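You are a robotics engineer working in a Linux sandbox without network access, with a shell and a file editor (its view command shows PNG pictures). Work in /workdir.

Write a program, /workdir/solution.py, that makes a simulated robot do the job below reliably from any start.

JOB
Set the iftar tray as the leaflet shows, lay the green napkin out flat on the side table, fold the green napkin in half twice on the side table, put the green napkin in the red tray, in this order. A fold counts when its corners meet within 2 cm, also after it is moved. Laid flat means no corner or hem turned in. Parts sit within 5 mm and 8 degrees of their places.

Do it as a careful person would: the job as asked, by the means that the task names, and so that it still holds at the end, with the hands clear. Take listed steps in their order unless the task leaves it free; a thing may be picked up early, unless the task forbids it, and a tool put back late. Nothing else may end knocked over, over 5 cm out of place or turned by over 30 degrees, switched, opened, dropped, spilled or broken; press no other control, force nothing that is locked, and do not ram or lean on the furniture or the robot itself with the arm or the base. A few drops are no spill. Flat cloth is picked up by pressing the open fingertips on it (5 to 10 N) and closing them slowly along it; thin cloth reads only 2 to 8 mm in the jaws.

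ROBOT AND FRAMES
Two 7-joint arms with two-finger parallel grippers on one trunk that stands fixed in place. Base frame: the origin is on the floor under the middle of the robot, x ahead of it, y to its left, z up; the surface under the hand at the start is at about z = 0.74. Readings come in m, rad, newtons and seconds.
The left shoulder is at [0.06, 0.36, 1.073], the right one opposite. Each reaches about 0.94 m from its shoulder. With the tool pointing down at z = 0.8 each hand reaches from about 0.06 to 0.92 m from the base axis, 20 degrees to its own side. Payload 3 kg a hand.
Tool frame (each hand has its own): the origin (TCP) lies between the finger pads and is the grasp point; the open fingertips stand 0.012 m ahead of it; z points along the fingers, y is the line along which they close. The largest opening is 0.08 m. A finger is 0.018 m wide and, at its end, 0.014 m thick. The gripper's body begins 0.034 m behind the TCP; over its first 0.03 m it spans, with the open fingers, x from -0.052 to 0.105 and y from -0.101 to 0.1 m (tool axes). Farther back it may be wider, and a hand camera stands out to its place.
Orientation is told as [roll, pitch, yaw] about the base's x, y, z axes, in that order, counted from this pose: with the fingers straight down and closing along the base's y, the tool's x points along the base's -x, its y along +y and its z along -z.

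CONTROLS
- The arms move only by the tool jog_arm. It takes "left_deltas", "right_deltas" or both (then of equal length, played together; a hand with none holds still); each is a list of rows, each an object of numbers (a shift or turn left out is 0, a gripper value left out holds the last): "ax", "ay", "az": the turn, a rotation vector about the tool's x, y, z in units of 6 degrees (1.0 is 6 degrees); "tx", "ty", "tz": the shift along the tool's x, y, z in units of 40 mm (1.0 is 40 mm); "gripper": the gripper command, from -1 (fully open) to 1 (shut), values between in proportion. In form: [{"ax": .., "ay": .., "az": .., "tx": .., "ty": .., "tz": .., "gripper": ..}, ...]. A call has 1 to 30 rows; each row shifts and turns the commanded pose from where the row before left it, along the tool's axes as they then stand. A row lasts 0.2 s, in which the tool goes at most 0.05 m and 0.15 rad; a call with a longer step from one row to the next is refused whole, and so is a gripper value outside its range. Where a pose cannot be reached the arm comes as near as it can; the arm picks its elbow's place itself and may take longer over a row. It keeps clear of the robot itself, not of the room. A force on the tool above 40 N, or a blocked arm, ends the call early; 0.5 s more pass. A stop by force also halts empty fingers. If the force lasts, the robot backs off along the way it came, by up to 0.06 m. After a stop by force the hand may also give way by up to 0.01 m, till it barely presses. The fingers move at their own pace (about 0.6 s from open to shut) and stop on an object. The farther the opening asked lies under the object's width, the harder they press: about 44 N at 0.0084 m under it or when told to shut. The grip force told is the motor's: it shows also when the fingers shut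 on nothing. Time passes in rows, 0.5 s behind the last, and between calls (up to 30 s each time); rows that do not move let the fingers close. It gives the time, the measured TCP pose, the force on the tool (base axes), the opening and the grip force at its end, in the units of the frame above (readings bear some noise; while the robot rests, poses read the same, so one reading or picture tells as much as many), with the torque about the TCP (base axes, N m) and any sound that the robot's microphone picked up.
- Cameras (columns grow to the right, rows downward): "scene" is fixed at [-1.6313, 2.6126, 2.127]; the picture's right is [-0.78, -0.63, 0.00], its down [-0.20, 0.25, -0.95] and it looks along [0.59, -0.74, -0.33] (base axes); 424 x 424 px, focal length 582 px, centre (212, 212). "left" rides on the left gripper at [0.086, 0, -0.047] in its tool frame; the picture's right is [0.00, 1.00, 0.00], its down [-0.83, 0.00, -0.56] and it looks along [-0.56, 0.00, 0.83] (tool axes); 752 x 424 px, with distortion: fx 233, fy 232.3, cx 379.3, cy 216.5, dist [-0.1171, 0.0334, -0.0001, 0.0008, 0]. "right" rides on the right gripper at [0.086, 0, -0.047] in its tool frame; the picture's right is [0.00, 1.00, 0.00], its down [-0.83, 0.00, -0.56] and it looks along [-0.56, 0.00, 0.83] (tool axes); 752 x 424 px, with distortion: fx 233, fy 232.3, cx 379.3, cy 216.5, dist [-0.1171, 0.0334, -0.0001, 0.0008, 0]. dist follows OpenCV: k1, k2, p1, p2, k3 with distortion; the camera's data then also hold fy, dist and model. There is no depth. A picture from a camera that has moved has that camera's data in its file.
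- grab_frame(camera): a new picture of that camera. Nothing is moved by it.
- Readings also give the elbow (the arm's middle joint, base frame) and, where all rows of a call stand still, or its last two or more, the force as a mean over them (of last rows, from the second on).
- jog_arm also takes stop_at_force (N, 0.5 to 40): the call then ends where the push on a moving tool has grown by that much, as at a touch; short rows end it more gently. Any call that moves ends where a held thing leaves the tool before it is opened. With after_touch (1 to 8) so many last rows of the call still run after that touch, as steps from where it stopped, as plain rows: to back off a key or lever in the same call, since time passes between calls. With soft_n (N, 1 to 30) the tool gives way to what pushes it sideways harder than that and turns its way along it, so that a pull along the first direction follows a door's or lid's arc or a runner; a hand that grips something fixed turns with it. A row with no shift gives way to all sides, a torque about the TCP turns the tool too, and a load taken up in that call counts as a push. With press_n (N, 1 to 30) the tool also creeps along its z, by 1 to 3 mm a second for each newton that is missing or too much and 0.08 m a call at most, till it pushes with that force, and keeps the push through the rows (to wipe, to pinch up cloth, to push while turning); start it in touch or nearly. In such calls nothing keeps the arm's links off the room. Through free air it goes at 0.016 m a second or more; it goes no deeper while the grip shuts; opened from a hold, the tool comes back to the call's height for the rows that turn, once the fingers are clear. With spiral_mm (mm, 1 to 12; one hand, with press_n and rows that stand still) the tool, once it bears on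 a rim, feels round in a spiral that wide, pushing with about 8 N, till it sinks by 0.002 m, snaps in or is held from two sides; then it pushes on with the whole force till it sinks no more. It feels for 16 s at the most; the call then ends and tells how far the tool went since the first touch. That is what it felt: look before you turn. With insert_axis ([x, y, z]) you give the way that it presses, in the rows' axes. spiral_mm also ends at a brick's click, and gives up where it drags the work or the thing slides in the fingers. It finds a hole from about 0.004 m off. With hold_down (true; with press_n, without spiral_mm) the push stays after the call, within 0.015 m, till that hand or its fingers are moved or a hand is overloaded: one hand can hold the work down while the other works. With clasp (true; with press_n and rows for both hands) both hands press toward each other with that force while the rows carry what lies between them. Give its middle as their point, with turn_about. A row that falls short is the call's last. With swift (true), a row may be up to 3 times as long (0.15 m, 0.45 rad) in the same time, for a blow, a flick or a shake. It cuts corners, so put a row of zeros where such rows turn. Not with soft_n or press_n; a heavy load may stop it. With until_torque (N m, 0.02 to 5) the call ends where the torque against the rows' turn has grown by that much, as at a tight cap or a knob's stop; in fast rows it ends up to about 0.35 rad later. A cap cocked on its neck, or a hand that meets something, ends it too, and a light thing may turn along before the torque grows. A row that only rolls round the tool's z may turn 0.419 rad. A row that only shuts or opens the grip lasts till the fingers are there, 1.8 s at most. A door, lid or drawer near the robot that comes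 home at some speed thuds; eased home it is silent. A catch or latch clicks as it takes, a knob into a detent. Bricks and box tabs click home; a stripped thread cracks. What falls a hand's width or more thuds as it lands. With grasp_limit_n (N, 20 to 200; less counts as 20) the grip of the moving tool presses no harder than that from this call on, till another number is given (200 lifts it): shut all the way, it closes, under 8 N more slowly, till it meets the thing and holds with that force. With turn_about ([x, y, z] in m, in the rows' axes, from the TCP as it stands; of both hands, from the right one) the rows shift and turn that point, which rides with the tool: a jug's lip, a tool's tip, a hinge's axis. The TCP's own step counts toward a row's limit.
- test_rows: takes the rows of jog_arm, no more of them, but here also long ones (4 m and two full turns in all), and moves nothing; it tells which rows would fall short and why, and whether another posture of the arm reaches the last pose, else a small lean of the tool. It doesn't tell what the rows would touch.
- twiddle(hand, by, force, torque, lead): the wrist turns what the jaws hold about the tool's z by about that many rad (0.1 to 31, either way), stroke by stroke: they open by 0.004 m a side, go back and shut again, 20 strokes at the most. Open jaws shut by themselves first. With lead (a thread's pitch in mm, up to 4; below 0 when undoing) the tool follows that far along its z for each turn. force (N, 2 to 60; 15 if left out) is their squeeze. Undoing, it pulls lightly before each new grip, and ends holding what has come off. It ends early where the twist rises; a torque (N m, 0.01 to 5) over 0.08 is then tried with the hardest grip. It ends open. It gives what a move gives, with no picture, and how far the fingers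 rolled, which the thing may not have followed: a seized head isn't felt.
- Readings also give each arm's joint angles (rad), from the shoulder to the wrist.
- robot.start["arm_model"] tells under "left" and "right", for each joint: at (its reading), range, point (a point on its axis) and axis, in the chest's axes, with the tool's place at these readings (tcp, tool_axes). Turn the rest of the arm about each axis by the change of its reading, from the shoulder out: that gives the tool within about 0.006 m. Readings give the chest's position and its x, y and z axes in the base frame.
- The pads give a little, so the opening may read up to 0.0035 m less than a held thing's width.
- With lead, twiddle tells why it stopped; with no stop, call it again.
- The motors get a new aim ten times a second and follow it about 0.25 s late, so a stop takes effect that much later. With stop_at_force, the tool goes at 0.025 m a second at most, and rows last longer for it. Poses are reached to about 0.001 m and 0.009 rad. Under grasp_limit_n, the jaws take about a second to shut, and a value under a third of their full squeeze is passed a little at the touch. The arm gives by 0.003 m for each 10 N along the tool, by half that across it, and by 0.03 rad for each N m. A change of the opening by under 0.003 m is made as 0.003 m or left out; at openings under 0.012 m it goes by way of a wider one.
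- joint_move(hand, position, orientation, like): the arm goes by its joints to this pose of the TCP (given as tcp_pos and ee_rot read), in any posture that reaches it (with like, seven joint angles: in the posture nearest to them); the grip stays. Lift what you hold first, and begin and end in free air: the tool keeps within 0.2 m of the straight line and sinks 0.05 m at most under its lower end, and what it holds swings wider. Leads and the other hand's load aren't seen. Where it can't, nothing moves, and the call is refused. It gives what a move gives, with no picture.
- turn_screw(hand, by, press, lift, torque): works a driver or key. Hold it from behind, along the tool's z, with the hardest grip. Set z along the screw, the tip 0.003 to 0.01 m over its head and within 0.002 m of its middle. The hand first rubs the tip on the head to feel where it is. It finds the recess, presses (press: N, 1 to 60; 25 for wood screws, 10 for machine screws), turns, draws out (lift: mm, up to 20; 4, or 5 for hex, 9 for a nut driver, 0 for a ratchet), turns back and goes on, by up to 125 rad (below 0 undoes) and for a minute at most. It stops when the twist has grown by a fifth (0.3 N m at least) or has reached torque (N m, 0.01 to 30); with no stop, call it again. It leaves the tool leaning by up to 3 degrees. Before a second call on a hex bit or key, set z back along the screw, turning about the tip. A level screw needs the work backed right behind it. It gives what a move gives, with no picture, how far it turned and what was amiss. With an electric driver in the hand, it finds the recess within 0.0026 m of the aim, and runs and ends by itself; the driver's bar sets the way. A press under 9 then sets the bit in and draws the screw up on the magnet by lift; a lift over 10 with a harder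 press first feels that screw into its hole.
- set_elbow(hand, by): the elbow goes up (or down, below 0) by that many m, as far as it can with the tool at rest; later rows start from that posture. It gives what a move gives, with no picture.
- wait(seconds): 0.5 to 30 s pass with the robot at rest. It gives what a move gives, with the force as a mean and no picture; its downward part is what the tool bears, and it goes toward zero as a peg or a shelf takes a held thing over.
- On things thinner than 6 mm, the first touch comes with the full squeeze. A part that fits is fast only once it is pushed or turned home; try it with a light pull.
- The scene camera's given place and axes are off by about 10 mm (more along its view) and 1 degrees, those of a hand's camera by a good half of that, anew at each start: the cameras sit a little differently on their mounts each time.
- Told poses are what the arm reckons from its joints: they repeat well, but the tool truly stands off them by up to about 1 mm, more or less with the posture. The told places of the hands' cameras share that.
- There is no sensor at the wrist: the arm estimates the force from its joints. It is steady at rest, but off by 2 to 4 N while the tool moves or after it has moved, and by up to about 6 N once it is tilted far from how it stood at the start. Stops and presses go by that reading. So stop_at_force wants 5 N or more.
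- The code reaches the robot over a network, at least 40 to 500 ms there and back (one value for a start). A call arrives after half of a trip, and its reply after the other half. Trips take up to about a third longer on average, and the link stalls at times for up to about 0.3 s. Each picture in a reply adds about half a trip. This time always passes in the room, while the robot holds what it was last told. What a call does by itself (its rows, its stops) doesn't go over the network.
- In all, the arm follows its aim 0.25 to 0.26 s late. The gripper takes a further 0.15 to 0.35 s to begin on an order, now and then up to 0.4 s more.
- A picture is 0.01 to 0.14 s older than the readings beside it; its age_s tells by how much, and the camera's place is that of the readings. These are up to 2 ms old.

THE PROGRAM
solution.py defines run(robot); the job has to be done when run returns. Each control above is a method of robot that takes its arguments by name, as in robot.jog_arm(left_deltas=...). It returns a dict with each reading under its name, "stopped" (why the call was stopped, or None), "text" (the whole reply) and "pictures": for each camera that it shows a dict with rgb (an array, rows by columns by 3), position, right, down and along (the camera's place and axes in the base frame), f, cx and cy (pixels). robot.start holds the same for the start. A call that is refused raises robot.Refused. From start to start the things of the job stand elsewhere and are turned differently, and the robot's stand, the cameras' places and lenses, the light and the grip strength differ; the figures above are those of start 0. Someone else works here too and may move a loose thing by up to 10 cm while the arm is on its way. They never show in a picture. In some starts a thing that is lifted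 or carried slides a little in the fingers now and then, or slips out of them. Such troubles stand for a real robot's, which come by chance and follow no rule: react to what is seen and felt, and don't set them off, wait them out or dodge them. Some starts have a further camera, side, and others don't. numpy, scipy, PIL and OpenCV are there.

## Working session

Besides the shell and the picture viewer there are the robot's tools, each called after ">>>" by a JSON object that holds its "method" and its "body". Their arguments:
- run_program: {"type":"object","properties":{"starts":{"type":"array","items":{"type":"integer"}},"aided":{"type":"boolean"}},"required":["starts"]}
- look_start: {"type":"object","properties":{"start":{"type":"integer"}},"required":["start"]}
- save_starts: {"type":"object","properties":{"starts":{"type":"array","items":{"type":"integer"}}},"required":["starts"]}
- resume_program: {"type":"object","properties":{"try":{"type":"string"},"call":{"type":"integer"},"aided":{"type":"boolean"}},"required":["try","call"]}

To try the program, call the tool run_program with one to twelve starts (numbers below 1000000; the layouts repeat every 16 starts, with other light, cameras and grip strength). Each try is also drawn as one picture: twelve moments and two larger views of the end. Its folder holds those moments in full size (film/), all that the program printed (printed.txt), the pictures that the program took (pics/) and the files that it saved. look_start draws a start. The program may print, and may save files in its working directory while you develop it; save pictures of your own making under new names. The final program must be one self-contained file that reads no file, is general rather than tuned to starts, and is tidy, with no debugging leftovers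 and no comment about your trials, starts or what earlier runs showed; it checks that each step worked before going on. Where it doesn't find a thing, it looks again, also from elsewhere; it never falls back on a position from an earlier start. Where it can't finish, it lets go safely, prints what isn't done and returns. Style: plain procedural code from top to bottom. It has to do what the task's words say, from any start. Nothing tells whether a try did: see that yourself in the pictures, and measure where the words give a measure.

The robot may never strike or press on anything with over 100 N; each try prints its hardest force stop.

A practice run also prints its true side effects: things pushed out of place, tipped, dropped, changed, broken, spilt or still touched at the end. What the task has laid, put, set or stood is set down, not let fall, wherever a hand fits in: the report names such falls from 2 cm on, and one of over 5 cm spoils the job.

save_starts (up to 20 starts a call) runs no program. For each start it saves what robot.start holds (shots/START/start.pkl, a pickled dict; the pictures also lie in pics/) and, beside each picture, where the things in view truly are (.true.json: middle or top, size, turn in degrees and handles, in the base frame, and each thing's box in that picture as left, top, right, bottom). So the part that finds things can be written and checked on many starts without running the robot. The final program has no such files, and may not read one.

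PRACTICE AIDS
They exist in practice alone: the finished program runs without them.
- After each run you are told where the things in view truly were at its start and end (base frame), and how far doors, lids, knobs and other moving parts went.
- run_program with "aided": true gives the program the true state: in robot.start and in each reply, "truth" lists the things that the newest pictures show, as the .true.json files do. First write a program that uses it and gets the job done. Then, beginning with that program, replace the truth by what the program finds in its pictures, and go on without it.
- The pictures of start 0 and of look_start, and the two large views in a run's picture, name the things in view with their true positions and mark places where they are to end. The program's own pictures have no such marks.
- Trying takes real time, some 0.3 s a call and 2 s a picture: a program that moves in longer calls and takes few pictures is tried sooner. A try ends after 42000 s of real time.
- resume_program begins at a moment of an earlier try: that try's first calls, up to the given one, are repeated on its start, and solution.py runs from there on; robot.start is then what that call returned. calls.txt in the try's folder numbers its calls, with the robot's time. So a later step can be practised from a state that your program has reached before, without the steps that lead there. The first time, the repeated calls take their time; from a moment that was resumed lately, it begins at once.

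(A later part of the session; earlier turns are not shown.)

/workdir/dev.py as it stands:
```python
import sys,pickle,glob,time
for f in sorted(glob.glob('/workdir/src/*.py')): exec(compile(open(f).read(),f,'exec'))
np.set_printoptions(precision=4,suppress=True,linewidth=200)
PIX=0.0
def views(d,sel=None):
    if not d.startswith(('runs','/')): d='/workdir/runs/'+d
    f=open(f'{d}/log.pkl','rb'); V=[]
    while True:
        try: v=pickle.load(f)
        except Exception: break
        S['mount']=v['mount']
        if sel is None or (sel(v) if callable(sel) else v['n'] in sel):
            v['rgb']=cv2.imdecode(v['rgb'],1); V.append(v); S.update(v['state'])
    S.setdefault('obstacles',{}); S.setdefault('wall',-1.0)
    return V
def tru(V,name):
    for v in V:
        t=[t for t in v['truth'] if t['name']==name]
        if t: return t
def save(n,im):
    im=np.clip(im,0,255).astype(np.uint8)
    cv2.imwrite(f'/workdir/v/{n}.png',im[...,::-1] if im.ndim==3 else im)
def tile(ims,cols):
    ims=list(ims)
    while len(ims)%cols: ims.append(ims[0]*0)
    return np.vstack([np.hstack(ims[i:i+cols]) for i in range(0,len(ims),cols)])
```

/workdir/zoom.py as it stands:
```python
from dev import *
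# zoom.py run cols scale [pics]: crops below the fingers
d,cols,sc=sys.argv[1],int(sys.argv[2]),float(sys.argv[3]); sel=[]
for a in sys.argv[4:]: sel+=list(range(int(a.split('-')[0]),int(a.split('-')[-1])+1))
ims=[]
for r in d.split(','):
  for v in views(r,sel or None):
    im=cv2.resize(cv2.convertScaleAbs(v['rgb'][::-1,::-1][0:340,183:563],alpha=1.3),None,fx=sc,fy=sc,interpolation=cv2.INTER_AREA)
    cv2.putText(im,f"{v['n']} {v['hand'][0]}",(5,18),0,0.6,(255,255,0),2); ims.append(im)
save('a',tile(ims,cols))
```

```bash
cd /workdir; cut -c1-200 runs/065_start3/log.txt | tail -n +9; python3 zoom.py 065_start3 4 1 1-8
```

```text
   laid call 20 h 28 [[-136, -147, 2], [-134, -153, 1], [-134, 153, 1], [-132, 156, 1]] top 0.77 [0.0021, 0.0021]
fold_once call 23 t 218.0: {..} -> None
  [pic 1 left call 31 t 228.8 see_to_napkin/see_napkin]
see_napkin call 31 t 228.8: left [0.5299 0.3081] -> {..}
   area 0.518 True [ 0.46   0.279 90.   ] [307. 156.] [4. 1. 8. 7.]
   napkin [[0.536, 0.427, 0.742], [0.534, 0.433, 0.741], [0.534, 0.127, 0.741], [0.532, 0.124, 0.741]] 0.5 0.753
   dist [3, 6, 300, 303, 306, 309]
  [pic 2 left call 36 t 233.3 see_to_napkin/fold_again/take_edge/shut_on_cloth]
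shut_on_cloth call 37 t 235.1: left -> False
    call 37 t 235.1 151 None [0.3907 0.1575 0.7659] [-90.1   0.    0.3] F [-0.3  0.8  1.1] gap 0.0 23.7
  [pic 3 left call 38 t 235.1 see_to_napkin/fold_again/take_edge/shut_on_cloth]
   napkin [[0.536, 0.427, 0.742], [0.534, 0.433, 0.741], [0.534, 0.127, 0.741], [0.532, 0.124, 0.741]] 0.5 0.754
With the napkin: the fingers missed the folded edge.
free_the_hands call 48 t 245.7: -> None
  [pic 4 left call 51 t 249.4 see_to_napkin/see_napkin]
see_napkin call 51 t 249.4: left [0.46   0.2794] -> {..}
   area 0.512 True [ 0.461  0.279 90.   ] [306. 155.] [4. 2. 7. 7.]
   napkin [[0.536, 0.427, 0.742], [0.534, 0.433, 0.741], [0.534, 0.127, 0.741], [0.532, 0.124, 0.741]] 0.5 0.753
   dist [3, 6, 300, 303, 306, 309]
  [pic 5 left call 56 t 254.4 see_to_napkin/fold_again/take_edge/shut_on_cloth]
shut_on_cloth call 57 t 256.2: left -> False
    call 57 t 256.2 185 None [0.393  0.1571 0.7665] [-90.1  -0.1  -0.1] F [-1.4  2.6  1.7] gap 0.0 23.9
  [pic 6 left call 58 t 256.2 see_to_napkin/fold_again/take_edge/shut_on_cloth]
   napkin [[0.536, 0.427, 0.742], [0.534, 0.433, 0.741], [0.534, 0.127, 0.741], [0.532, 0.124, 0.741]] 0.5 0.753
With the napkin: the fingers missed the folded edge.
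free_the_hands call 68 t 266.5: -> None
  [pic 7 left call 71 t 269.4 see_to_napkin/see_napkin]
see_napkin call 71 t 269.4: left [0.461  0.2797] -> {..}
   area 0.512 True [ 0.461  0.279 89.793] [307. 155.] [4. 2. 7. 7.]
   napkin [[0.536, 0.427, 0.742], [0.534, 0.433, 0.741], [0.534, 0.127, 0.741], [0.532, 0.124, 0.741]] 0.5 0.753
   dist [3, 6, 300, 303, 306, 309]
  [pic 8 left call 76 t 273.9 see_to_napkin/fold_again/take_edge/shut_on_cloth]
shut_on_cloth call 77 t 275.4: left -> False
    call 77 t 275.4 216 None [0.3915 0.1575 0.7659] [-90.3  -0.3   0.1] F [-0.6  1.2  0.9] gap 0.0 24.1
  [pic 9 left call 78 t 275.4 see_to_napkin/fold_again/take_edge/shut_on_cloth]
   napkin [[0.536, 0.427, 0.742], [0.534, 0.433, 0.741], [0.534, 0.127, 0.741], [0.532, 0.124, 0.741]] 0.5 0.753
With the napkin: the fingers missed the folded edge.
free_the_hands call 88 t 286.0: -> None
  [pic 10 left call 91 t 289.7 see_to_napkin/see_napkin]
see_napkin call 91 t 289.7: left [0.4612 0.2792] -> {..}
   area 0.513 True [ 0.461  0.279 89.796] [307. 155.] [3. 2. 8. 7.]
   napkin [[0.536, 0.427, 0.742], [0.534, 0.433, 0.741], [0.534, 0.127, 0.741], [0.532, 0.124, 0.741]] 0.5 0.753
   dist [3, 6, 300, 303, 306, 309]
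  [pic 11 left call 96 t 294.0 see_to_napkin/fold_again/take_edge/shut_on_cloth]
shut_on_cloth call 97 t 295.9: left -> False
    call 97 t 295.9 248 None [0.3922 0.1577 0.7658] [-89.9   0.   -0.3] F [-0.5  1.4 -1.3] gap 0.0 24.1
  [pic 12 left call 98 t 295.9 see_to_napkin/fold_again/take_edge/shut_on_cloth]
   napkin [[0.536, 0.427, 0.742], [0.534, 0.433, 0.741], [0.534, 0.127, 0.741], [0.532, 0.124, 0.741]] 0.5 0.753
With the napkin: the fingers missed the folded edge.
free_the_hands call 110 t 310.9: -> None
  [pic 13 left call 113 t 314.5 see_to_napkin/see_napkin]
see_napkin call 113 t 314.5: left [0.4614 0.2799] -> {..}
   area 0.513 True [ 0.461  0.279 90.   ] [306. 155.] [3. 1. 7. 7.]
   napkin [[0.536, 0.427, 0.742], [0.534, 0.433, 0.741], [0.534, 0.127, 0.741], [0.532, 0.124, 0.741]] 0.5 0.753
   dist [3, 6, 300, 303, 306, 309]
  [pic 14 left call 119 t 320.0 see_to_napkin/fold_again/take_edge/shut_on_cloth]
shut_on_cloth call 120 t 322.7: left -> False
    call 120 t 322.7 291 None [0.3927 0.1569 0.766 ] [-90.1  -0.   -0.1] F [-1.8  1.9  2.2] gap 0.0 24.2
  [pic 15 left call 121 t 322.7 see_to_napkin/fold_again/take_edge/shut_on_cloth]
   napkin [[0.536, 0.427, 0.742], [0.534, 0.433, 0.741], [0.534, 0.127, 0.741], [0.532, 0.124, 0.741]] 0.5 0.753
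With the napkin: the fingers missed the folded edge.
free_the_hands call 131 t 333.1: -> None
  [pic 16 left call 134 t 336.7 see_to_napkin/see_napkin]
see_napkin call 134 t 336.7: left [0.461  0.2792] -> {..}
   area 0.512 True [ 0.461  0.279 89.798] [306. 155.] [3. 1. 8. 7.]
   napkin [[0.536, 0.427, 0.742], [0.534, 0.433, 0.741], [0.534, 0.127, 0.741], [0.532, 0.124, 0.741]] 0.5 0.753
   dist [3, 6, 300, 303, 306, 309]
  [pic 17 left call 139 t 341.8 see_to_napkin/fold_again/take_edge/shut_on_cloth]
shut_on_cloth call 140 t 343.7: left -> False
    call 140 t 343.7 327 None [0.392  0.1574 0.7656] [-90.5  -0.2   0.2] F [-0.8  1.   1. ] gap 0.0 24.0
  [pic 18 left call 141 t 343.7 see_to_napkin/fold_again/take_edge/shut_on_cloth]
   napkin [[0.536, 0.427, 0.742], [0.534, 0.433, 0.741], [0.534, 0.127, 0.741], [0.532, 0.124, 0.741]] 0.5 0.753
With the napkin: the fingers missed the folded edge.
free_the_hands call 151 t 354.6: -> None
  [pic 19 left call 154 t 358.3 see_to_napkin/see_napkin]
see_napkin call 154 t 358.3: left [0.4612 0.2797] -> {..}
   area 0.512 True [ 0.461  0.28  89.795] [307. 155.] [3. 1. 7. 7.]
   napkin [[0.536, 0.427, 0.742], [0.534, 0.433, 0.741], [0.534, 0.127, 0.741], [0.532, 0.124, 0.741]] 0.5 0.753
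   dist [3, 6, 300, 303, 306, 309]
  [pic 20 left call 159 t 362.5 see_to_napkin/fold_again/take_edge/shut_on_cloth]
shut_on_cloth call 160 t 364.0: left -> False
    call 160 t 364.0 364 None [0.393  0.159  0.7661] [-90.1  -0.2  -0.2] F [-0.1  0.   1.6] gap 0.0 23.6
  [pic 21 left call 161 t 364.0 see_to_napkin/fold_again/take_edge/shut_on_cloth]
   napkin [[0.536, 0.427, 0.742], [0.534, 0.433, 0.741], [0.534, 0.127, 0.741], [0.532, 0.124, 0.741]] 0.5 0.753
With the napkin: the fingers missed the folded edge.
free_the_hands call 171 t 375.2: -> None
  [pic 22 left call 174 t 378.9 see_to_napkin/see_napkin]
see_napkin call 174 t 378.9: left [0.4615 0.2801] -> {..}
   area 0.512 True [ 0.461  0.279 90.   ] [306. 155.] [3. 1. 7. 7.]
   napkin [[0.536, 0.427, 0.742], [0.534, 0.433, 0.741], [0.534, 0.127, 0.741], [0.532, 0.124, 0.741]] 0.5 0.753
   dist [3, 6, 300, 303, 306, 309]
  [pic 23 left call 179 t 383.2 see_to_napkin/fold_again/take_edge/shut_on_cloth]
shut_on_cloth call 180 t 384.8: left -> False
    call 180 t 384.8 401 None [0.3928 0.1583 0.7656] [-90.   -0.1  -0.1] F [-1.1  1.3  1.7] gap 0.0 24.1
  [pic 24 left call 181 t 384.8 see_to_napkin/fold_again/take_edge/shut_on_cloth]
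   napkin [[0.536, 0.427, 0.742], [0.534, 0.433, 0.741], [0.534, 0.127, 0.741], [0.532, 0.124, 0.741]] 0.5 0.753
With the napkin: the fingers missed the folded edge.
free_the_hands call 191 t 395.0: -> None
  [pic 25 left call 194 t 397.9 see_to_napkin/see_napkin]
see_napkin call 194 t 397.9: left [0.461  0.2798] -> {..}
   area 0.512 True [ 0.461  0.279 89.795] [307. 155.] [3. 2. 8. 7.]
   napkin [[0.536, 0.427, 0.742], [0.534, 0.433, 0.741], [0.534, 0.127, 0.741], [0.532, 0.124, 0.741]] 0.5 0.753
   dist [3, 6, 300, 303, 306, 309]
  [pic 26 left call 199 t 402.2 see_to_napkin/fold_again/take_edge/shut_on_cloth]
shut_on_cloth call 200 t 404.2: left -> False
    call 200 t 404.2 439 None [0.3928 0.1582 0.7655] [-90.4  -0.   -0.2] F [-2.   0.3  1.8] gap 0.0 23.8
  [pic 27 left call 201 t 404.2 see_to_napkin/fold_again/take_edge/shut_on_cloth]
   napkin [[0.536, 0.427, 0.742], [0.534, 0.433, 0.741], [0.534, 0.127, 0.741], [0.532, 0.124, 0.741]] 0.5 0.754
With the napkin: the fingers missed the folded edge.
free_the_hands call 213 t 419.3: -> None
  [pic 28 left call 216 t 422.2 see_to_napkin/see_napkin]
see_napkin call 216 t 422.2: left [0.4613 0.2796] -> {..}
   area 0.513 True [ 0.462  0.28  89.792] [307. 155.] [3. 1. 8. 8.]
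   napkin [[0.536, 0.427, 0.742], [0.534, 0.433, 0.741], [0.534, 0.127, 0.741], [0.532, 0.124, 0.741]] 0.5 0.753
   dist [3, 6, 300, 303, 306, 309]
  [pic 29 left call 222 t 427.8 see_to_napkin/fold_again/take_edge/shut_on_cloth]
shut_on_cloth call 223 t 429.3: left -> False
    call 223 t 429.3 509 None [0.3923 0.1584 0.7652] [-90.2   0.1  -0.1] F [-2.2  1.2  1. ] gap 0.0 24.0
  [pic 30 left call 224 t 429.3 see_to_napkin/fold_again/take_edge/shut_on_cloth]
   napkin [[0.536, 0.427, 0.742], [0.534, 0.433, 0.741], [0.534, 0.128, 0.741], [0.532, 0.124, 0.741]] 0.5 0.754
With the napkin: the fingers missed the folded edge.
free_the_hands call 234 t 439.8: -> None
  [pic 31 left call 237 t 443.4 see_to_napkin/see_napkin]
see_napkin call 237 t 443.4: left [0.4612 0.2799] -> {..}
   area 0.511 True [ 0.461  0.279 89.795] [306. 155.] [3. 1. 7. 7.]
   napkin [[0.536, 0.427, 0.742], [0.534, 0.433, 0.741], [0.534, 0.128, 0.741], [0.532, 0.124, 0.741]] 0.5 0.753
   dist [4, 6, 299, 303, 305, 309]
  [pic 32 left call 242 t 447.7 see_to_napkin/fold_again/take_edge/shut_on_cloth]
shut_on_cloth call 243 t 449.6: left -> False
    call 243 t 449.6 579 None [0.3936 0.1592 0.7655] [-90.1   0.1  -0.1] F [-2.2  0.2  2.7] gap 0.0 24.8
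  [pic 33 left call 244 t 449.6 see_to_napkin/fold_again/take_edge/shut_on_cloth]
   napkin [[0.536, 0.427, 0.742], [0.534, 0.433, 0.741], [0.534, 0.128, 0.741], [0.532, 0.124, 0.741]] 0.5 0.753
With the napkin: the fingers missed the folded edge.
free_the_hands call 254 t 461.3: -> None
  [pic 34 left call 257 t 464.4 see_to_napkin/see_napkin]
see_napkin call 257 t 464.4: left [0.4614 0.2797] -> {..}
   area 0.512 True [ 0.461  0.279 90.   ] [305. 155.] [4. 1. 7. 7.]
   napkin [[0.536, 0.427, 0.742], [0.534, 0.433, 0.741], [0.534, 0.128, 0.741], [0.532, 0.124, 0.741]] 0.5 0.753
   dist [4, 6, 299, 303, 305, 309]
  [pic 35 left call 262 t 468.7 see_to_napkin/fold_again/take_edge/shut_on_cloth]
shut_on_cloth call 263 t 470.6: left -> False
    call 263 t 470.6 643 None [0.3929 0.1581 0.7653] [-89.7   0.   -0. ] F [-0.8  0.8  1.8] gap 0.0 23.9
  [pic 36 left call 264 t 470.6 see_to_napkin/fold_again/take_edge/shut_on_cloth]
   napkin [[0.536, 0.427, 0.742], [0.534, 0.433, 0.741], [0.534, 0.128, 0.741], [0.532, 0.124, 0.741]] 0.5 0.753
With the napkin: the fingers missed the folded edge.
free_the_hands call 274 t 481.3: -> None
  [pic 37 left call 277 t 484.4 see_to_napkin/see_napkin]
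see_napkin call 277 t 484.4: left [0.4613 0.2795] -> {..}
   area 0.512 True [ 0.462  0.28  90.   ] [305. 155.] [3. 1. 7. 7.]
   napkin [[0.536, 0.427, 0.742], [0.534, 0.433, 0.741], [0.534, 0.128, 0.741], [0.532, 0.124, 0.741]] 0.5 0.753
   dist [4, 6, 299, 303, 305, 309]
  [pic 38 left call 282 t 488.8 see_to_napkin/fold_again/take_edge/shut_on_cloth]
shut_on_cloth call 283 t 490.7: left -> False
    call 283 t 490.7 709 None [0.3943 0.1587 0.7658] [-89.9   0.3   0. ] F [-1.7  0.4  0.8] gap 0.0 24.1
  [pic 39 left call 284 t 490.7 see_to_napkin/fold_again/take_edge/shut_on_cloth]
   napkin [[0.536, 0.427, 0.742], [0.534, 0.433, 0.741], [0.534, 0.128, 0.741], [0.532, 0.124, 0.741]] 0.5 0.753
With the napkin: the fingers missed the folded edge.
free_the_hands call 294 t 501.4: -> None
  [pic 40 left call 297 t 504.2 see_to_napkin/see_napkin]
see_napkin call 297 t 504.2: left [0.4615 0.2803] -> {..}
   area 0.512 True [ 0.462  0.28  89.793] [306. 155.] [3. 2. 7. 7.]
   napkin [[0.536, 0.427, 0.742], [0.534, 0.433, 0.741], [0.534, 0.128, 0.741], [0.532, 0.124, 0.741]] 0.5 0.753
   dist [4, 6, 299, 303, 305, 309]
  [pic 41 left call 302 t 508.6 see_to_napkin/fold_again/take_edge/shut_on_cloth]
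shut_on_cloth call 303 t 510.5: left -> False
    call 303 t 510.5 778 None [0.3926 0.1586 0.7658] [-90.    0.    0.1] F [-0.8  0.6  2. ] gap 0.0 24.4
  [pic 42 left call 304 t 510.5 see_to_napkin/fold_again/take_edge/shut_on_cloth]
   napkin [[0.536, 0.427, 0.742], [0.534, 0.433, 0.741], [0.534, 0.128, 0.741], [0.532, 0.124, 0.741]] 0.5 0.753
With the napkin: the fingers missed the folded edge.
free_the_hands call 316 t 525.0: -> None
  [pic 43 left call 319 t 528.6 see_to_napkin/see_napkin]
see_napkin call 319 t 528.6: left [0.4614 0.2802] -> {..}
   area 0.512 True [ 0.461  0.279 90.   ] [306. 155.] [4. 2. 7. 8.]
   napkin [[0.536, 0.427, 0.742], [0.534, 0.433, 0.741], [0.534, 0.128, 0.741], [0.532, 0.124, 0.741]] 0.5 0.753
   dist [4, 6, 299, 303, 305, 309]
  [pic 44 left call 325 t 534.3 see_to_napkin/fold_again/take_edge/shut_on_cloth]
shut_on_cloth call 326 t 537.0: left -> False
    call 326 t 537.0 866 None [0.393  0.1572 0.7662] [-90.    0.1  -0. ] F [-1.1  1.1  1.4] gap 0.0 24.6
  [pic 45 left call 327 t 537.0 see_to_napkin/fold_again/take_edge/shut_on_cloth]
   napkin [[0.536, 0.427, 0.742], [0.534, 0.433, 0.741], [0.534, 0.128, 0.741], [0.532, 0.124, 0.741]] 0.5 0.753
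With the napkin: the fingers missed the folded edge.
free_the_hands call 337 t 547.6: -> None
DONE {'half', 'flat'}
```

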